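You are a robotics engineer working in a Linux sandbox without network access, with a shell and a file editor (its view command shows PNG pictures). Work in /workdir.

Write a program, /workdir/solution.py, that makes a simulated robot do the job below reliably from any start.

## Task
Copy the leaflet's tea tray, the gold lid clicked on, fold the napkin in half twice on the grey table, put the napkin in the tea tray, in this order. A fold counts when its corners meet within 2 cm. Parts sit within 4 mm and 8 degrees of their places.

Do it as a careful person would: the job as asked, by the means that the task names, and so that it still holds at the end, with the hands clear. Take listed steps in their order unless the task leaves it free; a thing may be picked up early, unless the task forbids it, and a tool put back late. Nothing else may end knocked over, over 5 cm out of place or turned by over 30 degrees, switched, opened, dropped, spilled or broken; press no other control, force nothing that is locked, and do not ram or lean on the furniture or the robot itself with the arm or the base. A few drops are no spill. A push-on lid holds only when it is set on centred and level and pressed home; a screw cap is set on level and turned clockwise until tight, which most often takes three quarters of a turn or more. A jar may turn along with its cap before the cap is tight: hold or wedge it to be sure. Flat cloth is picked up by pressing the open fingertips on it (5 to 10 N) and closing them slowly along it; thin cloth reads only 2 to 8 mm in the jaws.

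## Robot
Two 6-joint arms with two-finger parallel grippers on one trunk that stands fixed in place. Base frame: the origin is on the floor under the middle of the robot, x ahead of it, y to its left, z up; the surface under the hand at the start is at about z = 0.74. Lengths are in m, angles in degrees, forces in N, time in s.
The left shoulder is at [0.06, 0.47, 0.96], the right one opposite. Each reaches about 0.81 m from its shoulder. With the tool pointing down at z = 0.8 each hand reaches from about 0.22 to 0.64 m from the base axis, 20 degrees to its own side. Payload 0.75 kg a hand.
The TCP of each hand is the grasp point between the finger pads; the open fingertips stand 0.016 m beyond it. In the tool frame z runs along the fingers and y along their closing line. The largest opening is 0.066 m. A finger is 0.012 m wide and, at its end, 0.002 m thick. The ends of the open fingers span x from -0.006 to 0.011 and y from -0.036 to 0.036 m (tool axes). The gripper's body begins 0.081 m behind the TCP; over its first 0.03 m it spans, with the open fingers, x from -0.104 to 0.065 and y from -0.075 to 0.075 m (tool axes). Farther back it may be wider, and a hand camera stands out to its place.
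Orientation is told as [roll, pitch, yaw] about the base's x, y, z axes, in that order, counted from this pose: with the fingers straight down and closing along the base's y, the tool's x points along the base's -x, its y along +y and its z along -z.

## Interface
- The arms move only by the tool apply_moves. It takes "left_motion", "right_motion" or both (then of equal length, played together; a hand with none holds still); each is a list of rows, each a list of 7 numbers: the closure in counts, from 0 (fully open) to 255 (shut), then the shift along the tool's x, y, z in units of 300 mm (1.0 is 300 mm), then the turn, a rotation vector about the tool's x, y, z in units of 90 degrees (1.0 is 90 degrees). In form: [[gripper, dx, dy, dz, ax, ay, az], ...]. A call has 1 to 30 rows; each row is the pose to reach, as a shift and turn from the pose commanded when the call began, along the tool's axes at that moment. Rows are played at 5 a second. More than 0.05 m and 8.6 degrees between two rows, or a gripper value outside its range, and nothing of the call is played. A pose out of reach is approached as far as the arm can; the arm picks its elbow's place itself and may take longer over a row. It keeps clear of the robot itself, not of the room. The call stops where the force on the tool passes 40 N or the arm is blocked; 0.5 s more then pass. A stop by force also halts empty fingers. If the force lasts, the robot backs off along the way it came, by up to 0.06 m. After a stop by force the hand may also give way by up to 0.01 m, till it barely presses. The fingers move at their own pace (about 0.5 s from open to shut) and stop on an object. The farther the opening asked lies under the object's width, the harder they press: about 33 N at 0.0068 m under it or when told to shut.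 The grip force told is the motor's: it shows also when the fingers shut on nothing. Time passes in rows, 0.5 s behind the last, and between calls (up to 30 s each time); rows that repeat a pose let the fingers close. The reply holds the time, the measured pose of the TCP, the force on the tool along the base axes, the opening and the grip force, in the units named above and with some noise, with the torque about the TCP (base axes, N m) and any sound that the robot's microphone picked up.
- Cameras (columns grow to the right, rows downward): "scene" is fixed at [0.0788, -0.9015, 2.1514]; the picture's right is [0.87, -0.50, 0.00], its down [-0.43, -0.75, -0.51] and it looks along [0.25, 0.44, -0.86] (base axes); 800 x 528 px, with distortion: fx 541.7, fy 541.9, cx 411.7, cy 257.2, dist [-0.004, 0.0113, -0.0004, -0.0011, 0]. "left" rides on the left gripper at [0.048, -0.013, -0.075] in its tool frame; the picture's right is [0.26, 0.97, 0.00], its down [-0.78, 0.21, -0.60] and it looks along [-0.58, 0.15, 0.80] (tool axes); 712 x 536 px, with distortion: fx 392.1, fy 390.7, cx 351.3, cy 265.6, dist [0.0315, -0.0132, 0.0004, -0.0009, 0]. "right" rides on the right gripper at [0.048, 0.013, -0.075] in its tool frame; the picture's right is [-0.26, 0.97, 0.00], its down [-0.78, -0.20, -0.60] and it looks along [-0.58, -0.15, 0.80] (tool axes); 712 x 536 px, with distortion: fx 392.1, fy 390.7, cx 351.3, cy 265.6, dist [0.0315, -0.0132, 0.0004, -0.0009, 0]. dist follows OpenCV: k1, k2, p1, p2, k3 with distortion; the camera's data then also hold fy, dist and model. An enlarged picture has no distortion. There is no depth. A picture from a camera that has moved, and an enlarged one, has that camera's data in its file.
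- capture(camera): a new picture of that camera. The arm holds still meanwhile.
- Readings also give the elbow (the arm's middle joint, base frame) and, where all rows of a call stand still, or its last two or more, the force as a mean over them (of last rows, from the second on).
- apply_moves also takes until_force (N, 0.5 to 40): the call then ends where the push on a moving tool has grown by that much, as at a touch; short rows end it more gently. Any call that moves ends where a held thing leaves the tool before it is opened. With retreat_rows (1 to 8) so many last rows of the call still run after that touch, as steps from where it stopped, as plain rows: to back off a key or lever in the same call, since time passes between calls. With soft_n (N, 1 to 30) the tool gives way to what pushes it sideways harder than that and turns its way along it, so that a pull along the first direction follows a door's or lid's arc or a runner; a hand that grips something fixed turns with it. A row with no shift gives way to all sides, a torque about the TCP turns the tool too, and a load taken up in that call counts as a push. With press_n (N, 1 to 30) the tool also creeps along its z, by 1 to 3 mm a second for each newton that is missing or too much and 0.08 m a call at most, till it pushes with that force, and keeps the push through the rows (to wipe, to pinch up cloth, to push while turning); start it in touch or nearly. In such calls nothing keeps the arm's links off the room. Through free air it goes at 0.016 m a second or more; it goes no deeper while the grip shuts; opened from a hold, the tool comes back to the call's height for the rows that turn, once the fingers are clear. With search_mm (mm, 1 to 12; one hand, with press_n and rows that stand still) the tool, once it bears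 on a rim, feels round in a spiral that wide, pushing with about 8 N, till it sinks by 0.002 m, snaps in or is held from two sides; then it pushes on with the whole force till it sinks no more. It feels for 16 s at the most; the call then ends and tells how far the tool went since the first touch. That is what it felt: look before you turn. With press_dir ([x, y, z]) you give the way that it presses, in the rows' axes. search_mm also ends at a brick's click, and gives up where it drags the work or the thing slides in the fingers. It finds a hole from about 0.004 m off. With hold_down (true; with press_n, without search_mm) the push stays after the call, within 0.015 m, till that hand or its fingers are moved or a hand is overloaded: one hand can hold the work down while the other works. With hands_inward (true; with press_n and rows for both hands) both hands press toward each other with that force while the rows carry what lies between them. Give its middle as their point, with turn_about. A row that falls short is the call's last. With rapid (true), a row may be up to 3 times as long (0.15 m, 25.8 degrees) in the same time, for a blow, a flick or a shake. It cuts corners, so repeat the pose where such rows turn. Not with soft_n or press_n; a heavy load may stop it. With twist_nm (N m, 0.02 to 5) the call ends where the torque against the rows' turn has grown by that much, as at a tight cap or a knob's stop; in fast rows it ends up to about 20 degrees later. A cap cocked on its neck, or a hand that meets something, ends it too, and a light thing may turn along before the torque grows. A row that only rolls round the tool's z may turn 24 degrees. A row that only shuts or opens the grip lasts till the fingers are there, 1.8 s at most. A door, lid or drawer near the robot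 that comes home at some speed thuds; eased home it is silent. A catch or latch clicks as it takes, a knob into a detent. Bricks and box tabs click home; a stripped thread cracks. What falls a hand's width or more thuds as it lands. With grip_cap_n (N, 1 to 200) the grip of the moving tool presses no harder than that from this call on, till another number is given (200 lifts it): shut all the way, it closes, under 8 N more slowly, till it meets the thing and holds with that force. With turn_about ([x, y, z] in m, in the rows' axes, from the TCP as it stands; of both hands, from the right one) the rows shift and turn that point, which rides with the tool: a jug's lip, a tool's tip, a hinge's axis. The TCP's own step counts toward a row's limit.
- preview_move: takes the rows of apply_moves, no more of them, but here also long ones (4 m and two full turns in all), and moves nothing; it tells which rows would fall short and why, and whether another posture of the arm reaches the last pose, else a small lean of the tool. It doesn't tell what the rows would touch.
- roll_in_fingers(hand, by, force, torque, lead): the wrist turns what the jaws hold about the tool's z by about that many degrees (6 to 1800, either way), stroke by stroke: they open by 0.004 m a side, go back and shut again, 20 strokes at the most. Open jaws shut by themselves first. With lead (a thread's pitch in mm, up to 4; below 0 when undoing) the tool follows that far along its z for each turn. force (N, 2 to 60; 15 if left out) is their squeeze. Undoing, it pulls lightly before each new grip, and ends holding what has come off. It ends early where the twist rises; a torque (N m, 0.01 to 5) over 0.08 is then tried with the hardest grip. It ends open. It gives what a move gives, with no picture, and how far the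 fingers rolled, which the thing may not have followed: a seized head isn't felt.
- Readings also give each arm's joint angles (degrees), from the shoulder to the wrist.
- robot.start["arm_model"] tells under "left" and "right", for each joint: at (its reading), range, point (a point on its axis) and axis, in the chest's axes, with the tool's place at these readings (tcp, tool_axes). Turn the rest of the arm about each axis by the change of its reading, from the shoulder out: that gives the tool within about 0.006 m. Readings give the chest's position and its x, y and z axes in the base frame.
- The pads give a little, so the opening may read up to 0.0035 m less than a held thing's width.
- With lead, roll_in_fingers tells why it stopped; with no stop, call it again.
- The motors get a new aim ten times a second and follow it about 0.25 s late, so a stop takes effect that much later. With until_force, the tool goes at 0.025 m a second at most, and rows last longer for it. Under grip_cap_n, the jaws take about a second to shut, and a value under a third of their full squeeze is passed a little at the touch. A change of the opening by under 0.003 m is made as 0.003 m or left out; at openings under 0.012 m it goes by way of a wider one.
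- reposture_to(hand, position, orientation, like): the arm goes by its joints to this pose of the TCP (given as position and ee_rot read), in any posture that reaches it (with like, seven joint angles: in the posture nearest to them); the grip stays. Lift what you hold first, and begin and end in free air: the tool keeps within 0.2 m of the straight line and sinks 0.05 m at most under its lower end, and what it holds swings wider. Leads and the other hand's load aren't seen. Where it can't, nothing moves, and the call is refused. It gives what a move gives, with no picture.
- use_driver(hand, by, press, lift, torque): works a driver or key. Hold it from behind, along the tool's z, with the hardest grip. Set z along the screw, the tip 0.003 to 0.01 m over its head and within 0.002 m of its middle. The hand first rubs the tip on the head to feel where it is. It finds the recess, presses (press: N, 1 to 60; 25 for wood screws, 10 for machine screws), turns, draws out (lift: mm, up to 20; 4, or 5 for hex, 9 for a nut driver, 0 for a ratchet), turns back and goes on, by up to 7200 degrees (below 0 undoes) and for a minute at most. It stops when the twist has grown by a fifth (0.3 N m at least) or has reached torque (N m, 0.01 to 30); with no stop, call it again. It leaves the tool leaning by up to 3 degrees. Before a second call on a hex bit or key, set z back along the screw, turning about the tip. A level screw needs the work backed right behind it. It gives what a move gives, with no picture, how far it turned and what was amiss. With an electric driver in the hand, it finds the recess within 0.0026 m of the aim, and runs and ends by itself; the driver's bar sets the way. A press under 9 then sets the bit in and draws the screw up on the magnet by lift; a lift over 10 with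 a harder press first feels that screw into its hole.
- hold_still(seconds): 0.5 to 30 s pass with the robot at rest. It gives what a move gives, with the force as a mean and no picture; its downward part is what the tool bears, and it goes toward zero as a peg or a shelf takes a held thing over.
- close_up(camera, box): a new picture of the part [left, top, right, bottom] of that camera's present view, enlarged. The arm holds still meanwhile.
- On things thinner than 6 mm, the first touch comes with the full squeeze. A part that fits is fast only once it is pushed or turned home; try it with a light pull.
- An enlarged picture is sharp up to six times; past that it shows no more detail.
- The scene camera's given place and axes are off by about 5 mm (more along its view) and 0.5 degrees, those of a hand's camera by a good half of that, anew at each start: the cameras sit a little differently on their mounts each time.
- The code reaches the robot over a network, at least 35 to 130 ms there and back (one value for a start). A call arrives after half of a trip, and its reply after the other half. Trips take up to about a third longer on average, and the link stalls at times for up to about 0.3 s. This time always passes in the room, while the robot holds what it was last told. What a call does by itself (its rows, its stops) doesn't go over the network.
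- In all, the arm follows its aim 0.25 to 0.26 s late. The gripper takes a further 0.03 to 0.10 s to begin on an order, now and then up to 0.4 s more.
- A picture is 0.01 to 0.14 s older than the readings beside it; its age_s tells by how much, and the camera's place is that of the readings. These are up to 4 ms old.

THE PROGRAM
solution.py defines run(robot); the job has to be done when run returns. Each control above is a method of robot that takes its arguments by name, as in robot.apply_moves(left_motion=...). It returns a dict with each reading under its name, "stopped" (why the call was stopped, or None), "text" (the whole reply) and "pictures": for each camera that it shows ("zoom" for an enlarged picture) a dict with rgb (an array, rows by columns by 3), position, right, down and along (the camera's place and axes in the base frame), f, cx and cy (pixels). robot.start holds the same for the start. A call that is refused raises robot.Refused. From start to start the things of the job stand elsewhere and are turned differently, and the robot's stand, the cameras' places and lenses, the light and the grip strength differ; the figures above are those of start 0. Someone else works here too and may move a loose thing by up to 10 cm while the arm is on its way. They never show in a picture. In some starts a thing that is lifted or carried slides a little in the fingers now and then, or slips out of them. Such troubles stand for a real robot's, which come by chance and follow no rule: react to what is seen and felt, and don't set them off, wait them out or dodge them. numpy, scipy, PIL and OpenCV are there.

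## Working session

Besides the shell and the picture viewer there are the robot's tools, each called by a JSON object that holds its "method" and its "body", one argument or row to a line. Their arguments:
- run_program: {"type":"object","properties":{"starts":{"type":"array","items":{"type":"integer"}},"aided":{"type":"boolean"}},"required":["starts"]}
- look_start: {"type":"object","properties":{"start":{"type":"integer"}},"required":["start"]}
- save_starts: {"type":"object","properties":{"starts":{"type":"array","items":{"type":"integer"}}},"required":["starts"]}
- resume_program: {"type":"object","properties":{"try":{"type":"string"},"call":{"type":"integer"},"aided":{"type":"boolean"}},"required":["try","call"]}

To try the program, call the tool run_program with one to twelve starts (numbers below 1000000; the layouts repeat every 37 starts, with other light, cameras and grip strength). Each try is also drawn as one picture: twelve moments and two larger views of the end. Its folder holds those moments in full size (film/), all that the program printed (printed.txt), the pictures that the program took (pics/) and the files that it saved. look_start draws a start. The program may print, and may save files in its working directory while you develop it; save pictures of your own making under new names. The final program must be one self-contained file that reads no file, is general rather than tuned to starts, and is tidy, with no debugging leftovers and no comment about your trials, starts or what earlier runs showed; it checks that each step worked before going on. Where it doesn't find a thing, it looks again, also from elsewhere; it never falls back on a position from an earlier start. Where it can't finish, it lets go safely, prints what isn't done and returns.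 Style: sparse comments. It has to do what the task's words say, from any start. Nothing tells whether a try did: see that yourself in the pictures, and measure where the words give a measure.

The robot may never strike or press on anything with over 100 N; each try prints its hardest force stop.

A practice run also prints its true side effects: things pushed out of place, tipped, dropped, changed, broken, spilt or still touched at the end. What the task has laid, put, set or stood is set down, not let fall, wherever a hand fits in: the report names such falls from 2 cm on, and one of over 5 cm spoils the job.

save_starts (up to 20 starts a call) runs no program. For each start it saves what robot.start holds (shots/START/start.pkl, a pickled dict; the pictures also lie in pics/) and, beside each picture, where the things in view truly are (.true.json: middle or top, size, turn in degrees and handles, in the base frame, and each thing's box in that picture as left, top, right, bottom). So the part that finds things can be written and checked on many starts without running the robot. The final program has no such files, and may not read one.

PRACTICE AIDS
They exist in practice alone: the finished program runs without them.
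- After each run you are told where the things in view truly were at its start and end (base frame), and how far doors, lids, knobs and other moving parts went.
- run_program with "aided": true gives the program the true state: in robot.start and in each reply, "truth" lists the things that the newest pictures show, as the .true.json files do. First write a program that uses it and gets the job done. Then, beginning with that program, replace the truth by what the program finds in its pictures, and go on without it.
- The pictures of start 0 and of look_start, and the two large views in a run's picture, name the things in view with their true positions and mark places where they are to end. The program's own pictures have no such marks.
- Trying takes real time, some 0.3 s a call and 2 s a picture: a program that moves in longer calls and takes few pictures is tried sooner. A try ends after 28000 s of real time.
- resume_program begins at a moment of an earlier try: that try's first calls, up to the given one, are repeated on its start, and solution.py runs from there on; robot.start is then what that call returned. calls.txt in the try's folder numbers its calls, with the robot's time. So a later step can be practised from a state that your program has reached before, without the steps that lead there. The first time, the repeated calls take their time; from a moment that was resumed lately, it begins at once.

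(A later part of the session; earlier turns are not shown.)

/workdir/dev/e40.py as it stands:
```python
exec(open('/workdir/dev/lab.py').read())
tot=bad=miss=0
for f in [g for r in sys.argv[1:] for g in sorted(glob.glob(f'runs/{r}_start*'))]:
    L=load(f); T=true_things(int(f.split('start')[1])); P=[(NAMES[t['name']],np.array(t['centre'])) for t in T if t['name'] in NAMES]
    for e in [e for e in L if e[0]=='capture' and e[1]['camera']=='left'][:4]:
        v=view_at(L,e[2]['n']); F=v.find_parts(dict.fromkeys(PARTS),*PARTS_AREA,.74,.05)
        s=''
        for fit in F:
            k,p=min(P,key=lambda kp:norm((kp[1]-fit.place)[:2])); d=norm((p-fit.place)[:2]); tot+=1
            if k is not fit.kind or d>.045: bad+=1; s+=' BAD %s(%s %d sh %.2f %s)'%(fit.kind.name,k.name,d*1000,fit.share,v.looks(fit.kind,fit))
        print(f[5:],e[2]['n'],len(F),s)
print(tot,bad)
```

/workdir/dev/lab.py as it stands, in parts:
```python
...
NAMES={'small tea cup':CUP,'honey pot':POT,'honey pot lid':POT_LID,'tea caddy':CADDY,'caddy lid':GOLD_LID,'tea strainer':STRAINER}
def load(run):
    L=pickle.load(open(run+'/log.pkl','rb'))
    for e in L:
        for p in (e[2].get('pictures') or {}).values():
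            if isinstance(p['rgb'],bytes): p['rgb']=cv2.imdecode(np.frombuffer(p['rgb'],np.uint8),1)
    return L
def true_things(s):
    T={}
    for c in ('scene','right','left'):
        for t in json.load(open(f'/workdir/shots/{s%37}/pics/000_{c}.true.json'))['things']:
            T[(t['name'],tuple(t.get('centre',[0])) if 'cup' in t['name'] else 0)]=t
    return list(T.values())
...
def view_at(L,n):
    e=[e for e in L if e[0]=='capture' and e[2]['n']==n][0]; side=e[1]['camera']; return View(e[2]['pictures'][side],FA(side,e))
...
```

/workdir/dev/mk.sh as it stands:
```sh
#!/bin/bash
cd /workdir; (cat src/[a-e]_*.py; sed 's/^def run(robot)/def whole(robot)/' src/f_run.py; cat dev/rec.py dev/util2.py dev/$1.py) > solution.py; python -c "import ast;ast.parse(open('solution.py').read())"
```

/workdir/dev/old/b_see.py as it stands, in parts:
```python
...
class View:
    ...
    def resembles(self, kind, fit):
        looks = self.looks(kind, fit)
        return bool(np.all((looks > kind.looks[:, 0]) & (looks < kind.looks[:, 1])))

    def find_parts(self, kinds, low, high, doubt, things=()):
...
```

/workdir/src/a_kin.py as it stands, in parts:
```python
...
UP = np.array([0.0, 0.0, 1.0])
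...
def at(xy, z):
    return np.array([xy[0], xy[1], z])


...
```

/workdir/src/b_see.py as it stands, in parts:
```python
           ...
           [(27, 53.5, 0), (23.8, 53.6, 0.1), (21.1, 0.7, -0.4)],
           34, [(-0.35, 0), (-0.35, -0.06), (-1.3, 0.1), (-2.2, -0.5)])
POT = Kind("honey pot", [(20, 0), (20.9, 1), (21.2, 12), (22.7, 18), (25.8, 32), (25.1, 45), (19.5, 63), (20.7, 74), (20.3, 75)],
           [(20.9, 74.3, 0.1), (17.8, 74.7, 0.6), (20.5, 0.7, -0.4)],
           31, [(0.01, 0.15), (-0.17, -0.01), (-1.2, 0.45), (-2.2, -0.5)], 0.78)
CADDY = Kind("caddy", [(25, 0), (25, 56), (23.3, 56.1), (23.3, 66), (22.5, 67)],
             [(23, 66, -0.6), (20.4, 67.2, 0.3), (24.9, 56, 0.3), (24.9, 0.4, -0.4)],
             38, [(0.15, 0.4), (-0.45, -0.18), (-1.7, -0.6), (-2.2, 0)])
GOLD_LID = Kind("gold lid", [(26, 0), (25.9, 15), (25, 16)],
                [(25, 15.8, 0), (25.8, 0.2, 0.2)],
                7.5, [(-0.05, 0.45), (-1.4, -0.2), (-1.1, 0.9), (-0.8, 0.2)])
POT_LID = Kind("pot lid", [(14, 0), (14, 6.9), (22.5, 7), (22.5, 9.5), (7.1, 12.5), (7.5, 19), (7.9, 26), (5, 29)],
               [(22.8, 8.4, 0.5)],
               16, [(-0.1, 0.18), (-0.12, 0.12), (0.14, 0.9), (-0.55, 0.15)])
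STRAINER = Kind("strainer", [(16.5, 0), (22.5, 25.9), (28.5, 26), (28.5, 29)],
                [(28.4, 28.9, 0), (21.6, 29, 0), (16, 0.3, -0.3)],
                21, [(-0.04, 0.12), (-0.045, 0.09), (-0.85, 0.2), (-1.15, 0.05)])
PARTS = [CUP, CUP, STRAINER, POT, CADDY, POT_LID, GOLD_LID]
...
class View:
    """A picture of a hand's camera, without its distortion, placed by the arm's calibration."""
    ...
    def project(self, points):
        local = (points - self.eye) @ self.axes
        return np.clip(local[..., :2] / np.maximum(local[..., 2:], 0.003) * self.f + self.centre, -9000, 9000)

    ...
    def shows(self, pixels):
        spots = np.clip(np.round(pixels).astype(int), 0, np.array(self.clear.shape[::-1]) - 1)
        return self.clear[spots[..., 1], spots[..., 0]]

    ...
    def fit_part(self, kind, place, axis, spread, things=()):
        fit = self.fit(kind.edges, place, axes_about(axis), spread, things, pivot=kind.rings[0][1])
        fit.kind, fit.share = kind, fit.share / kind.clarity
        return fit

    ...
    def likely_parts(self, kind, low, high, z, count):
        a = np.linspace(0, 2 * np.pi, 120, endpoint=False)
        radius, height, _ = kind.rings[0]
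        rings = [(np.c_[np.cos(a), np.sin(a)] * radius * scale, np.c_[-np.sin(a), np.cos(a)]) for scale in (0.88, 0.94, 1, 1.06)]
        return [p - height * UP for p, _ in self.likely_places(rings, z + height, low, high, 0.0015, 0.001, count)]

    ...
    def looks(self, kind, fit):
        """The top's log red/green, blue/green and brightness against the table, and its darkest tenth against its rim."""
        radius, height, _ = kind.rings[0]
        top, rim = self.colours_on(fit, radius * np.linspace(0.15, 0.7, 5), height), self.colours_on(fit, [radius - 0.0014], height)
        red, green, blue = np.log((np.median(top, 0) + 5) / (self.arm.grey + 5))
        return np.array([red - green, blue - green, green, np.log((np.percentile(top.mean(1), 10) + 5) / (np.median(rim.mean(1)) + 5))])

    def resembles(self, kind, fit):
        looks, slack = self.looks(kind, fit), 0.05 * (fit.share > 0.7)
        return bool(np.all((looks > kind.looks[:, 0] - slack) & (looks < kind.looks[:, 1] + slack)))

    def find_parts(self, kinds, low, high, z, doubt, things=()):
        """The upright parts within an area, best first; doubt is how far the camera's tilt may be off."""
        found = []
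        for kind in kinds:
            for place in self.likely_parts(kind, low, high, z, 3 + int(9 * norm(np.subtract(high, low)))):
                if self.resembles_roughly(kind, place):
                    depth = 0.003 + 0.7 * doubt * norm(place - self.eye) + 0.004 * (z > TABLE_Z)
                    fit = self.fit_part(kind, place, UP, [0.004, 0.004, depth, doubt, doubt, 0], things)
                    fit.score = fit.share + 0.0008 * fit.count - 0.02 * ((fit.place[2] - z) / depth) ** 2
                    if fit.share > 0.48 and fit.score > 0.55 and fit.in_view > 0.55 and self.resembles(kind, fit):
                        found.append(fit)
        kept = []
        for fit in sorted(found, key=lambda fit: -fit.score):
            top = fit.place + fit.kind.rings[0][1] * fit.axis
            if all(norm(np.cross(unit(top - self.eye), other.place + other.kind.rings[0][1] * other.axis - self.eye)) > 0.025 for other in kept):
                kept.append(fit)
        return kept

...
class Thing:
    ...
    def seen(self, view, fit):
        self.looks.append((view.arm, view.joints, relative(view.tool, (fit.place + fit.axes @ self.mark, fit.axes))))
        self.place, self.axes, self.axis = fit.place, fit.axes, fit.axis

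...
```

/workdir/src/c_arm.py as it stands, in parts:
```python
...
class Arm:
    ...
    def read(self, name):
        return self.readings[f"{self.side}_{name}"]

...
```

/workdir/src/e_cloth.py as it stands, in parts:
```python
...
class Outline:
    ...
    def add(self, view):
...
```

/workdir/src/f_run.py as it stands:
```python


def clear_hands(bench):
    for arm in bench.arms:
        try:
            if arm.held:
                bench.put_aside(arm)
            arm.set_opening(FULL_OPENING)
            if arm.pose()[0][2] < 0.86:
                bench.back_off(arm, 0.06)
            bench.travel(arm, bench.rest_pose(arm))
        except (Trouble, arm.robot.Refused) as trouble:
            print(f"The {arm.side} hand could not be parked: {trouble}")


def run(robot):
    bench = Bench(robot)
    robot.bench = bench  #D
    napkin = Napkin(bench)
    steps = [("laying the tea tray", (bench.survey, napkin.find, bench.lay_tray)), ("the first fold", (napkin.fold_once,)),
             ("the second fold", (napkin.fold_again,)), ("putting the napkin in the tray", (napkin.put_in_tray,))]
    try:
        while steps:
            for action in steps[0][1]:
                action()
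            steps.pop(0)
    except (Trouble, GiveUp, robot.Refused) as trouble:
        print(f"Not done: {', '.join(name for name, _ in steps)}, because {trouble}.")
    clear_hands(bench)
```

```bash
cd /workdir && cat > dev/e41.py <<'E'
exec(open('/workdir/dev/lab.py').read())
import collections
R=collections.defaultdict(list); seen=set()
View.resembles=lambda s,k,f: True
t0=time.time()
for f in sorted(glob.glob('runs/0[2-4]*_start*'),reverse=True):
    s=int(f.split('start')[1])
    if s in seen: continue
    try: L=load(f); T=true_things(s)
    except Exception as ex: continue
    P=[(NAMES[t['name']],np.array(t['centre'])) for t in T if t['name'] in NAMES]
    caps=[e for e in L if e[0]=='capture' and e[1]['camera']=='left'][:3]
    try: vs=[view_at(L,e[2]['n']) for e in caps]
    except Exception as ex: continue
    if not vs: continue
    seen.add(s)
    for v in vs:
        for k,p in P:
            if k not in (GOLD_LID,CADDY,POT_LID,STRAINER,POT): continue
            px=v.project(at(p,.74+k.height)[None])
            if not v.shows(px)[0]: continue
            best=None
            for pl in v.likely_parts(k,p[:2]-.03,p[:2]+.03,.74,2):
                fit=v.fit_part(k,pl,UP,[.004,.004,.012,.05,.05,0])
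                if best is None or fit.share>best.share: best=fit
            if best and best.share>.55 and best.in_view>.55: R[k.name].append((s,best.share,*v.looks(k,best)))
    if time.time()-t0>400: break
pickle.dump(dict(R),open('dev/e41.pkl','wb'))
for k,r in R.items():
    r=np.array(r); print(k,len(r)); print(np.percentile(r[:,1:],[0,2,10,50,90,98,100],axis=0).T)
print(sorted(seen))
E
python dev/e41.py
```

```text
pot lid 31
[[ 0.79  0.8   0.81  0.84  0.91  0.95  0.97]
 [-0.02 -0.02  0.02  0.04  0.07  0.1   0.11]
 [-0.06 -0.06 -0.05 -0.02  0.    0.02  0.04]
 [ 0.2   0.25  0.33  0.43  0.51  0.52  0.52]
 [-0.27 -0.2  -0.14 -0.08  0.01  0.02  0.02]]
strainer 22
[[ 0.73  0.73  0.73  0.84  0.95  0.96  0.96]
 [-0.01 -0.    0.01  0.05  0.1   0.11  0.11]
 [-0.07 -0.06 -0.04  0.    0.06  0.08  0.08]
 [-0.43 -0.42 -0.39 -0.07  0.12  0.2   0.26]
 [-1.03 -1.01 -0.84 -0.68 -0.44 -0.36 -0.36]]
gold lid 26
[[ 0.79  0.79  0.81  0.9   0.93  0.95  0.95]
 [ 0.16  0.17  0.2   0.25  0.28  0.29  0.31]
 [-0.89 -0.87 -0.85 -0.82 -0.77 -0.76 -0.75]
 [-0.37 -0.33 -0.24  0.04  0.27  0.31  0.33]
 [-0.26 -0.18 -0.08 -0.04 -0.    0.02  0.02]]
honey pot 22
[[ 0.74  0.74  0.77  0.95  0.99  1.02  1.03]
 [-0.05 -0.03  0.02  0.07  0.13  0.14  0.14]
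 [-0.16 -0.16 -0.13 -0.06 -0.02  0.01  0.02]
 [-0.88 -0.81 -0.63 -0.38 -0.07  0.12  0.2 ]
 [-1.49 -1.49 -1.33 -1.09 -0.87 -0.78 -0.75]]
caddy 34
[[ 0.68  0.68  0.71  0.84  0.88  0.89  0.89]
 [ 0.16  0.18  0.2   0.24  0.27  0.31  0.34]
 [-0.41 -0.37 -0.34 -0.31 -0.26 -0.22 -0.2 ]
 [-1.27 -1.23 -1.17 -1.05 -0.85 -0.78 -0.78]
 [-1.62 -1.51 -1.36 -1.2  -0.81 -0.61 -0.57]]
[0, 4, 12, 20, 21, 28, 34, 49, 86, 123, 160, 197, 234, 271, 308, 345, 382, 419]
```

```bash
cd /workdir && python - <<'E'
p='src/b_see.py'; s=open(p).read()
s=s.replace("[(-0.05, 0.45), (-1.4, -0.2), (-1.1, 0.9), (-0.8, 0.2)]","[(-0.05, 0.45), (-1.4, -0.43), (-1.1, 0.9), (-0.7, 0.2)]")
s=s.replace("[(0.01, 0.15), (-0.17, -0.01), (-1.2, 0.45), (-2.2, -0.5)], 0.78","[(-0.04, 0.2), (-0.21, 0.03), (-1.2, 0.5), (-2.2, -0.5)], 0.78")
s=s.replace("[(-0.35, 0), (-0.35, -0.06), (-1.3, 0.1), (-2.2, -0.5)]","[(-0.38, 0.03), (-0.38, -0.03), (-1.35, 0.15), (-2.2, -0.45)]")
s=s.replace("[(0.15, 0.4), (-0.45, -0.18), (-1.7, -0.6), (-2.2, 0)]","[(0.11, 0.44), (-0.49, -0.14), (-1.7, -0.55), (-2.2, 0)]")
s=s.replace("[(-0.04, 0.12), (-0.045, 0.09), (-0.85, 0.2), (-1.15, 0.05)]","[(-0.07, 0.16), (-0.1, 0.13), (-0.9, 0.4), (-1.25, 0.05)]")
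s=s.replace("""        looks, slack = self.looks(kind, fit), 0.05 * (fit.share > 0.7)
        return bool(np.all((looks > kind.looks[:, 0] - slack) & (looks < kind.looks[:, 1] + slack)))
""","""        looks = self.looks(kind, fit)
        return bool(np.all((looks > kind.looks[:, 0]) & (looks < kind.looks[:, 1])))
""")
s=s.replace("if fit.share > 0.48 and fit.score > 0.55 and","if fit.share > 0.52 and fit.score > 0.57 and")
open(p,'w').write(s)
E
time python dev/e40.py 048 049 045 047 | grep -v "^.* [0-9]* [0-9]* $"
```

```text
048_start0 10 7  BAD strainer(caddy 98 sh 0.90 [ 0.07 -0.01 -0.13 -0.46])
048_start0 12 5  BAD strainer(caddy 91 sh 0.88 [ 0.06 -0.01 -0.22 -0.5 ])
048_start0 14 3  BAD strainer(caddy 95 sh 0.98 [ 0.06 -0.02 -0.23 -0.54])
048_start0 24 2  BAD strainer(caddy 94 sh 0.80 [ 0.05  0.   -0.12 -0.46])
348 4
real	5m29.541s
user	8m29.155s
sys	0m1.077s
```

```bash
cd /workdir && dev/mk.sh t_c
```

```text
(no output)
```

{"method": "run_program", "body": {
  "starts": [12,49,86,123,160,197,234,271,308,345,382,419],
  "aided": true
}}

```text
start 12: the program ran to its end; ended at 235 s after 113 calls; force stops 0; side effects: none; picture: runs/050_start12/film.png
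truly, at the start (base frame, m): small tea cup middle [0.302, 0.528, 0.767], turned -171.0 degrees; small tea cup middle [0.642, 0.343, 0.767], turned 64.0 degrees; honey pot middle [0.728, 0.306, 0.777], turned -121.0 degrees; honey pot lid middle [0.284, 0.393, 0.754], turned 155.0 degrees; tea caddy middle [0.428, 0.483, 0.773], turned 168.0 degrees; tea strainer middle [0.464, 0.576, 0.754], turned -94.0 degrees; caddy lid middle [0.5, 0.399, 0.748], turned -68.0 degrees; napkin middle [0.458, 0.088, 0.74], its own corners [[0.283, 0.267, 0.741], [0.283, -0.077, 0.741], [0.624, -0.084, 0.741], [0.625, 0.26, 0.741]], 100% lying open; grey table top [0.585, 0.06, 0.74], turned -90.0 degrees; tea tray top [0.396, -0.285, 0.746], turned -90.0 degrees; tea tray middle [0.44, -0.285, 0.749], turned -90.0 degrees
truly, at the end (base frame, m): small tea cup middle [0.302, 0.528, 0.767], turned -171.0 degrees; small tea cup middle [0.642, 0.343, 0.767], turned 64.0 degrees; honey pot middle [0.728, 0.306, 0.777], turned -121.0 degrees; honey pot lid middle [0.284, 0.393, 0.754], turned 155.0 degrees; tea caddy middle [0.428, 0.483, 0.773], turned 168.0 degrees; tea strainer middle [0.464, 0.576, 0.754], turned -94.0 degrees; caddy lid middle [0.5, 0.399, 0.748], turned -68.0 degrees; napkin middle [0.395, -0.225, 0.749], its own corners [[0.301, -0.153, 0.747], [0.31, -0.155, 0.747], [0.316, -0.143, 0.747], [0.319, -0.143, 0.748]], 27% lying open; grey table top [0.585, 0.06, 0.74], turned -90.0 degrees; tea tray top [0.396, -0.285, 0.746], turned -90.0 degrees; tea tray middle [0.44, -0.285, 0.749], turned -90.0 degrees; tea tray leaflet middle [0.783, -0.22, 0.873], turned -79.0 degrees

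start 49: the program ran to its end; ended at 224 s after 110 calls; force stops 0; side effects: none; picture: runs/050_start49/film.png
truly, at the start (base frame, m): small tea cup middle [0.302, 0.528, 0.767], turned -171.0 degrees; small tea cup middle [0.642, 0.343, 0.767], turned 64.0 degrees; honey pot middle [0.728, 0.306, 0.777], turned -121.0 degrees; honey pot lid middle [0.284, 0.393, 0.754], turned 155.0 degrees; tea caddy middle [0.428, 0.483, 0.773], turned 168.0 degrees; tea strainer middle [0.464, 0.576, 0.754], turned -94.0 degrees; caddy lid middle [0.5, 0.399, 0.748], turned -68.0 degrees; napkin middle [0.458, 0.088, 0.74], its own corners [[0.283, 0.267, 0.741], [0.283, -0.077, 0.741], [0.624, -0.084, 0.741], [0.625, 0.26, 0.741]], 100% lying open; grey table top [0.585, 0.06, 0.74], turned -90.0 degrees; tea tray top [0.396, -0.285, 0.746], turned -90.0 degrees; tea tray middle [0.44, -0.285, 0.749], turned -90.0 degrees
truly, at the end (base frame, m): small tea cup middle [0.302, 0.528, 0.767], turned -171.0 degrees; small tea cup middle [0.642, 0.343, 0.767], turned 64.0 degrees; honey pot middle [0.728, 0.306, 0.777], turned -121.0 degrees; honey pot lid middle [0.284, 0.393, 0.754], turned 155.0 degrees; tea caddy middle [0.428, 0.483, 0.773], turned 168.0 degrees; tea strainer middle [0.464, 0.576, 0.754], turned -94.0 degrees; caddy lid middle [0.5, 0.399, 0.748], turned -68.0 degrees; napkin middle [0.395, -0.225, 0.751], its own corners [[0.302, -0.15, 0.761], [0.32, -0.144, 0.747], [0.326, -0.143, 0.747], [0.333, -0.144, 0.752]], 27% lying open; grey table top [0.585, 0.06, 0.74], turned -90.0 degrees; tea tray top [0.396, -0.285, 0.746], turned -90.0 degrees; tea tray middle [0.44, -0.285, 0.749], turned -90.0 degrees; tea tray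 leaflet middle [0.783, -0.22, 0.873], turned -79.0 degrees

start 86: the program ran to its end; ended at 221 s after 109 calls; force stops 0; side effects: none; picture: runs/050_start86/film.png
truly, at the start (base frame, m): small tea cup middle [0.302, 0.528, 0.767], turned -171.0 degrees; small tea cup middle [0.642, 0.343, 0.767], turned 64.0 degrees; honey pot middle [0.728, 0.306, 0.777], turned -121.0 degrees; honey pot lid middle [0.284, 0.393, 0.754], turned 155.0 degrees; tea caddy middle [0.428, 0.484, 0.773], turned 168.0 degrees; tea strainer middle [0.464, 0.576, 0.754], turned -94.0 degrees; caddy lid middle [0.5, 0.4, 0.748], turned -68.0 degrees; napkin middle [0.458, 0.088, 0.74], its own corners [[0.283, 0.267, 0.741], [0.283, -0.076, 0.741], [0.624, -0.083, 0.741], [0.624, 0.26, 0.741]], 100% lying open; grey table top [0.585, 0.06, 0.74], turned -90.0 degrees; tea tray top [0.397, -0.285, 0.746], turned -90.0 degrees; tea tray middle [0.44, -0.285, 0.749], turned -90.0 degrees
truly, at the end (base frame, m): small tea cup middle [0.302, 0.528, 0.767], turned -171.0 degrees; small tea cup middle [0.642, 0.343, 0.767], turned 64.0 degrees; honey pot middle [0.728, 0.306, 0.777], turned -121.0 degrees; honey pot lid middle [0.284, 0.393, 0.754], turned 155.0 degrees; tea caddy middle [0.428, 0.484, 0.773], turned 168.0 degrees; tea strainer middle [0.464, 0.576, 0.754], turned -94.0 degrees; caddy lid middle [0.5, 0.4, 0.748], turned -68.0 degrees; napkin middle [0.395, -0.228, 0.749], its own corners [[0.304, -0.158, 0.749], [0.309, -0.157, 0.747], [0.316, -0.142, 0.747], [0.321, -0.148, 0.748]], 27% lying open; grey table top [0.585, 0.06, 0.74], turned -90.0 degrees; tea tray top [0.396, -0.285, 0.746], turned -90.0 degrees; tea tray middle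 [0.44, -0.285, 0.749], turned -90.0 degrees

start 123: the program ran to its end; ended at 201 s after 103 calls; force stops 0; side effects: none; picture: runs/050_start123/film.png
truly, at the start (base frame, m): small tea cup middle [0.302, 0.528, 0.767], turned -171.0 degrees; small tea cup middle [0.642, 0.343, 0.767], turned 64.0 degrees; honey pot middle [0.728, 0.306, 0.777], turned -121.0 degrees; honey pot lid middle [0.284, 0.393, 0.754], turned 155.0 degrees; tea caddy middle [0.428, 0.483, 0.773], turned 168.0 degrees; tea strainer middle [0.464, 0.576, 0.754], turned -94.0 degrees; caddy lid middle [0.5, 0.399, 0.748], turned -68.0 degrees; napkin middle [0.458, 0.088, 0.74], its own corners [[0.283, 0.267, 0.741], [0.283, -0.077, 0.741], [0.624, -0.084, 0.741], [0.625, 0.26, 0.741]], 100% lying open; grey table top [0.585, 0.06, 0.74], turned -90.0 degrees; tea tray top [0.396, -0.285, 0.746], turned -90.0 degrees; tea tray middle [0.44, -0.285, 0.749], turned -90.0 degrees
truly, at the end (base frame, m): small tea cup middle [0.302, 0.528, 0.767], turned -171.0 degrees; small tea cup middle [0.642, 0.343, 0.767], turned 64.0 degrees; honey pot middle [0.728, 0.306, 0.777], turned -121.0 degrees; honey pot lid middle [0.284, 0.393, 0.754], turned 155.0 degrees; tea caddy middle [0.428, 0.483, 0.773], turned 168.0 degrees; tea strainer middle [0.464, 0.576, 0.754], turned -94.0 degrees; caddy lid middle [0.5, 0.399, 0.748], turned -68.0 degrees; napkin middle [0.396, -0.234, 0.75], its own corners [[0.288, -0.182, 0.747], [0.307, -0.172, 0.747], [0.305, -0.167, 0.748], [0.308, -0.165, 0.748]], 27% lying open; grey table top [0.585, 0.06, 0.74], turned -90.0 degrees; tea tray top [0.396, -0.285, 0.746], turned -90.0 degrees; tea tray middle [0.44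, -0.285, 0.749], turned -90.0 degrees

start 160: the program ran to its end; ended at 290 s after 145 calls; force stops 1, the hardest at 40 N; side effects: none; picture: runs/050_start160/film.png
truly, at the start (base frame, m): small tea cup middle [0.302, 0.528, 0.767], turned -171.0 degrees; small tea cup middle [0.642, 0.343, 0.767], turned 64.0 degrees; honey pot middle [0.728, 0.306, 0.777], turned -121.0 degrees; honey pot lid middle [0.284, 0.393, 0.754], turned 155.0 degrees; tea caddy middle [0.428, 0.484, 0.773], turned 168.0 degrees; tea strainer middle [0.464, 0.576, 0.754], turned -94.0 degrees; caddy lid middle [0.5, 0.4, 0.748], turned -68.0 degrees; napkin middle [0.458, 0.088, 0.74], its own corners [[0.283, 0.267, 0.741], [0.283, -0.076, 0.741], [0.624, -0.083, 0.741], [0.624, 0.26, 0.741]], 100% lying open; grey table top [0.585, 0.06, 0.74], turned -90.0 degrees; tea tray top [0.397, -0.285, 0.746], turned -90.0 degrees; tea tray middle [0.44, -0.285, 0.749], turned -90.0 degrees
truly, at the end (base frame, m): small tea cup middle [0.302, 0.528, 0.767], turned -171.0 degrees; small tea cup middle [0.642, 0.343, 0.767], turned 64.0 degrees; honey pot middle [0.728, 0.306, 0.777], turned -121.0 degrees; honey pot lid middle [0.284, 0.393, 0.754], turned 155.0 degrees; tea caddy middle [0.428, 0.484, 0.773], turned 168.0 degrees; tea strainer middle [0.464, 0.576, 0.754], turned -94.0 degrees; caddy lid middle [0.5, 0.4, 0.748], turned -68.0 degrees; napkin middle [0.386, -0.269, 0.749], its own corners [[0.306, -0.167, 0.756], [0.326, -0.194, 0.747], [0.325, -0.195, 0.747], [0.309, -0.176, 0.747]], 28% lying open; grey table top [0.585, 0.06, 0.74], turned -90.0 degrees; tea tray top [0.397, -0.285, 0.746], turned -90.0 degrees; tea tray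 middle [0.44, -0.285, 0.749], turned -90.0 degrees
forced

start 197: the program ran to its end; ended at 221 s after 110 calls; force stops 0; side effects: none; picture: runs/050_start197/film.png
truly, at the start (base frame, m): small tea cup middle [0.302, 0.528, 0.767], turned -171.0 degrees; small tea cup middle [0.642, 0.343, 0.767], turned 64.0 degrees; honey pot middle [0.728, 0.306, 0.777], turned -121.0 degrees; honey pot lid middle [0.284, 0.393, 0.754], turned 155.0 degrees; tea caddy middle [0.428, 0.484, 0.773], turned 168.0 degrees; tea strainer middle [0.464, 0.576, 0.754], turned -94.0 degrees; caddy lid middle [0.5, 0.4, 0.748], turned -68.0 degrees; napkin middle [0.458, 0.088, 0.74], its own corners [[0.283, 0.267, 0.741], [0.283, -0.076, 0.741], [0.624, -0.083, 0.741], [0.624, 0.26, 0.741]], 100% lying open; grey table top [0.585, 0.06, 0.74], turned -90.0 degrees; tea tray top [0.397, -0.285, 0.746], turned -90.0 degrees; tea tray middle [0.44, -0.285, 0.749], turned -90.0 degrees
truly, at the end (base frame, m): small tea cup middle [0.302, 0.528, 0.767], turned -171.0 degrees; small tea cup middle [0.642, 0.343, 0.767], turned 64.0 degrees; honey pot middle [0.728, 0.306, 0.777], turned -121.0 degrees; honey pot lid middle [0.284, 0.393, 0.754], turned 155.0 degrees; tea caddy middle [0.428, 0.484, 0.773], turned 168.0 degrees; tea strainer middle [0.464, 0.576, 0.754], turned -94.0 degrees; caddy lid middle [0.5, 0.4, 0.748], turned -68.0 degrees; napkin middle [0.401, -0.229, 0.75], its own corners [[0.3, -0.161, 0.747], [0.31, -0.164, 0.747], [0.317, -0.151, 0.747], [0.318, -0.156, 0.749]], 27% lying open; grey table top [0.585, 0.06, 0.74], turned -90.0 degrees; tea tray top [0.396, -0.285, 0.746], turned -90.0 degrees; tea tray middle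 [0.44, -0.285, 0.749], turned -90.0 degrees

start 234: the program ran to its end; ended at 254 s after 132 calls; force stops 0; side effects: none; picture: runs/050_start234/film.png
truly, at the start (base frame, m): small tea cup middle [0.302, 0.528, 0.767], turned -171.0 degrees; small tea cup middle [0.642, 0.343, 0.767], turned 64.0 degrees; honey pot middle [0.728, 0.306, 0.777], turned -121.0 degrees; honey pot lid middle [0.284, 0.393, 0.754], turned 155.0 degrees; tea caddy middle [0.428, 0.483, 0.773], turned 168.0 degrees; tea strainer middle [0.464, 0.576, 0.754], turned -94.0 degrees; caddy lid middle [0.5, 0.399, 0.748], turned -68.0 degrees; napkin middle [0.458, 0.088, 0.74], its own corners [[0.283, 0.267, 0.741], [0.283, -0.077, 0.741], [0.624, -0.084, 0.741], [0.625, 0.26, 0.741]], 100% lying open; grey table top [0.585, 0.06, 0.74], turned -90.0 degrees; tea tray top [0.396, -0.285, 0.746], turned -90.0 degrees; tea tray middle [0.44, -0.285, 0.749], turned -90.0 degrees
truly, at the end (base frame, m): small tea cup middle [0.302, 0.528, 0.767], turned -171.0 degrees; small tea cup middle [0.642, 0.343, 0.767], turned 64.0 degrees; honey pot middle [0.728, 0.306, 0.777], turned -121.0 degrees; honey pot lid middle [0.284, 0.393, 0.754], turned 155.0 degrees; tea caddy middle [0.428, 0.483, 0.773], turned 168.0 degrees; caddy lid middle [0.5, 0.399, 0.748], turned -68.0 degrees; napkin middle [0.403, -0.227, 0.75], its own corners [[0.303, -0.148, 0.756], [0.332, -0.158, 0.747], [0.341, -0.143, 0.746], [0.328, -0.143, 0.747]], 27% lying open; grey table top [0.585, 0.06, 0.74], turned -90.0 degrees; tea tray top [0.396, -0.285, 0.746], turned -90.0 degrees; tea tray middle [0.44, -0.285, 0.749], turned -90.0 degrees
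forced

start 271: the program ran to its end; ended at 228 s after 110 calls; force stops 0; side effects: none; picture: runs/050_start271/film.png
truly, at the start (base frame, m): small tea cup middle [0.302, 0.528, 0.767], turned -171.0 degrees; small tea cup middle [0.642, 0.343, 0.767], turned 64.0 degrees; honey pot middle [0.728, 0.306, 0.777], turned -121.0 degrees; honey pot lid middle [0.284, 0.393, 0.754], turned 155.0 degrees; tea caddy middle [0.428, 0.483, 0.773], turned 168.0 degrees; tea strainer middle [0.464, 0.576, 0.754], turned -94.0 degrees; caddy lid middle [0.5, 0.399, 0.748], turned -68.0 degrees; napkin middle [0.458, 0.088, 0.74], its own corners [[0.283, 0.267, 0.741], [0.283, -0.077, 0.741], [0.624, -0.084, 0.741], [0.625, 0.26, 0.741]], 100% lying open; grey table top [0.585, 0.06, 0.74], turned -90.0 degrees; tea tray top [0.396, -0.285, 0.746], turned -90.0 degrees; tea tray middle [0.44, -0.285, 0.749], turned -90.0 degrees
truly, at the end (base frame, m): small tea cup middle [0.302, 0.528, 0.767], turned -171.0 degrees; small tea cup middle [0.642, 0.343, 0.767], turned 64.0 degrees; honey pot middle [0.728, 0.306, 0.777], turned -121.0 degrees; honey pot lid middle [0.284, 0.393, 0.754], turned 155.0 degrees; tea caddy middle [0.428, 0.483, 0.773], turned 168.0 degrees; tea strainer middle [0.464, 0.576, 0.754], turned -94.0 degrees; caddy lid middle [0.5, 0.399, 0.748], turned -68.0 degrees; napkin middle [0.395, -0.228, 0.749], its own corners [[0.307, -0.15, 0.747], [0.309, -0.149, 0.747], [0.317, -0.144, 0.747], [0.326, -0.145, 0.749]], 27% lying open; grey table top [0.585, 0.06, 0.74], turned -90.0 degrees; tea tray top [0.396, -0.285, 0.746], turned -90.0 degrees; tea tray middle [0.44, -0.285, 0.749], turned -90.0 degrees

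start 308: the program ran to its end; ended at 229 s after 109 calls; force stops 0; side effects: none; picture: runs/050_start308/film.png
truly, at the start (base frame, m): small tea cup middle [0.302, 0.528, 0.767], turned -171.0 degrees; small tea cup middle [0.642, 0.343, 0.767], turned 64.0 degrees; honey pot middle [0.728, 0.306, 0.777], turned -121.0 degrees; tea caddy middle [0.428, 0.483, 0.773], turned 168.0 degrees; tea strainer middle [0.464, 0.576, 0.754], turned -94.0 degrees; caddy lid middle [0.5, 0.399, 0.748], turned -68.0 degrees; napkin middle [0.458, 0.088, 0.74], its own corners [[0.283, 0.267, 0.741], [0.283, -0.077, 0.741], [0.624, -0.084, 0.741], [0.625, 0.26, 0.741]], 100% lying open; grey table top [0.585, 0.06, 0.74], turned -90.0 degrees; tea tray top [0.396, -0.285, 0.746], turned -90.0 degrees
truly, at the end (base frame, m): small tea cup middle [0.302, 0.528, 0.767], turned -171.0 degrees; small tea cup middle [0.642, 0.343, 0.767], turned 64.0 degrees; honey pot middle [0.728, 0.306, 0.777], turned -121.0 degrees; honey pot lid middle [0.284, 0.393, 0.754], turned 155.0 degrees; tea caddy middle [0.428, 0.483, 0.773], turned 168.0 degrees; tea strainer middle [0.464, 0.576, 0.754], turned -94.0 degrees; caddy lid middle [0.5, 0.399, 0.748], turned -68.0 degrees; napkin middle [0.396, -0.22, 0.75], its own corners [[0.306, -0.143, 0.761], [0.319, -0.143, 0.746], [0.326, -0.143, 0.747], [0.326, -0.143, 0.748]], 26% lying open; grey table top [0.585, 0.06, 0.74], turned -90.0 degrees; tea tray top [0.396, -0.285, 0.746], turned -90.0 degrees; tea tray middle [0.44, -0.285, 0.749], turned -90.0 degrees

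start 345: the program ran to its end; ended at 241 s after 111 calls; force stops 0; side effects: none; picture: runs/050_start345/film.png
truly, at the start (base frame, m): small tea cup middle [0.302, 0.528, 0.767], turned -171.0 degrees; small tea cup middle [0.642, 0.343, 0.767], turned 64.0 degrees; honey pot middle [0.728, 0.306, 0.777], turned -121.0 degrees; honey pot lid middle [0.284, 0.393, 0.754], turned 155.0 degrees; tea caddy middle [0.428, 0.483, 0.773], turned 168.0 degrees; tea strainer middle [0.464, 0.576, 0.754], turned -94.0 degrees; caddy lid middle [0.5, 0.399, 0.748], turned -68.0 degrees; napkin middle [0.458, 0.088, 0.74], its own corners [[0.283, 0.267, 0.741], [0.283, -0.077, 0.741], [0.624, -0.084, 0.741], [0.625, 0.26, 0.741]], 100% lying open; grey table top [0.585, 0.06, 0.74], turned -90.0 degrees; tea tray top [0.396, -0.285, 0.746], turned -90.0 degrees
truly, at the end (base frame, m): small tea cup middle [0.302, 0.528, 0.767], turned -171.0 degrees; small tea cup middle [0.642, 0.343, 0.767], turned 64.0 degrees; honey pot middle [0.728, 0.306, 0.777], turned -121.0 degrees; honey pot lid middle [0.284, 0.393, 0.754], turned 155.0 degrees; tea caddy middle [0.428, 0.483, 0.773], turned 168.0 degrees; tea strainer middle [0.464, 0.576, 0.754], turned -94.0 degrees; caddy lid middle [0.5, 0.399, 0.748], turned -68.0 degrees; napkin middle [0.393, -0.228, 0.751], its own corners [[0.303, -0.157, 0.755], [0.319, -0.144, 0.747], [0.327, -0.143, 0.746], [0.339, -0.143, 0.749]], 27% lying open; grey table top [0.585, 0.06, 0.74], turned -90.0 degrees; tea tray top [0.396, -0.285, 0.746], turned -90.0 degrees; tea tray middle [0.44, -0.285, 0.749], turned -90.0 degrees

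start 382: the program ran to its end; ended at 208 s after 102 calls; force stops 0; side effects: none; picture: runs/050_start382/film.png
truly, at the start (base frame, m): small tea cup middle [0.302, 0.528, 0.767], turned -171.0 degrees; small tea cup middle [0.642, 0.343, 0.767], turned 64.0 degrees; honey pot middle [0.728, 0.306, 0.777], turned -121.0 degrees; honey pot lid middle [0.284, 0.393, 0.754], turned 155.0 degrees; tea caddy middle [0.428, 0.483, 0.773], turned 168.0 degrees; tea strainer middle [0.464, 0.576, 0.754], turned -94.0 degrees; caddy lid middle [0.5, 0.399, 0.748], turned -68.0 degrees; napkin middle [0.458, 0.088, 0.74], its own corners [[0.283, 0.267, 0.741], [0.283, -0.077, 0.741], [0.624, -0.084, 0.741], [0.625, 0.26, 0.741]], 100% lying open; grey table top [0.585, 0.06, 0.74], turned -90.0 degrees; tea tray top [0.396, -0.285, 0.746], turned -90.0 degrees; tea tray middle [0.44, -0.285, 0.749], turned -90.0 degrees
truly, at the end (base frame, m): small tea cup middle [0.302, 0.528, 0.767], turned -171.0 degrees; small tea cup middle [0.642, 0.343, 0.767], turned 64.0 degrees; honey pot middle [0.728, 0.306, 0.777], turned -121.0 degrees; honey pot lid middle [0.284, 0.393, 0.754], turned 155.0 degrees; tea caddy middle [0.428, 0.483, 0.773], turned 168.0 degrees; tea strainer middle [0.464, 0.576, 0.754], turned -94.0 degrees; caddy lid middle [0.5, 0.399, 0.748], turned -68.0 degrees; napkin middle [0.393, -0.234, 0.75], its own corners [[0.308, -0.162, 0.748], [0.302, -0.164, 0.747], [0.304, -0.145, 0.747], [0.324, -0.153, 0.748]], 28% lying open; grey table top [0.585, 0.06, 0.74], turned -90.0 degrees; tea tray top [0.396, -0.285, 0.746], turned -90.0 degrees; tea tray middle [0.44, -0.285, 0.749], turned -90.0 degrees

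start 419: the program ran to its end; ended at 227 s after 116 calls; force stops 0; side effects: none; picture: runs/050_start419/film.png
truly, at the start (base frame, m): small tea cup middle [0.302, 0.528, 0.767], turned -171.0 degrees; small tea cup middle [0.642, 0.343, 0.767], turned 64.0 degrees; honey pot middle [0.728, 0.306, 0.777], turned -121.0 degrees; honey pot lid middle [0.284, 0.393, 0.754], turned 155.0 degrees; tea caddy middle [0.428, 0.483, 0.773], turned 168.0 degrees; tea strainer middle [0.464, 0.576, 0.754], turned -94.0 degrees; caddy lid middle [0.5, 0.399, 0.748], turned -68.0 degrees; napkin middle [0.458, 0.088, 0.74], its own corners [[0.283, 0.267, 0.741], [0.283, -0.077, 0.741], [0.624, -0.084, 0.741], [0.625, 0.26, 0.741]], 100% lying open; grey table top [0.585, 0.06, 0.74], turned -90.0 degrees; tea tray top [0.396, -0.285, 0.746], turned -90.0 degrees; tea tray middle [0.44, -0.285, 0.749], turned -90.0 degrees
truly, at the end (base frame, m): small tea cup middle [0.302, 0.528, 0.767], turned -171.0 degrees; small tea cup middle [0.642, 0.343, 0.767], turned 64.0 degrees; honey pot middle [0.728, 0.306, 0.777], turned -121.0 degrees; honey pot lid middle [0.284, 0.393, 0.754], turned 155.0 degrees; tea caddy middle [0.428, 0.483, 0.773], turned 168.0 degrees; tea strainer middle [0.464, 0.576, 0.754], turned -94.0 degrees; caddy lid middle [0.5, 0.399, 0.748], turned -68.0 degrees; napkin middle [0.399, -0.222, 0.75], its own corners [[0.312, -0.143, 0.749], [0.32, -0.143, 0.746], [0.324, -0.143, 0.747], [0.33, -0.143, 0.748]], 25% lying open; grey table top [0.585, 0.06, 0.74], turned -90.0 degrees; tea tray top [0.396, -0.285, 0.746], turned -90.0 degrees; tea tray middle [0.44, -0.285, 0.749], turned -90.0 degrees; tea tray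 leaflet middle [0.783, -0.22, 0.873], turned -79.0 degrees
```

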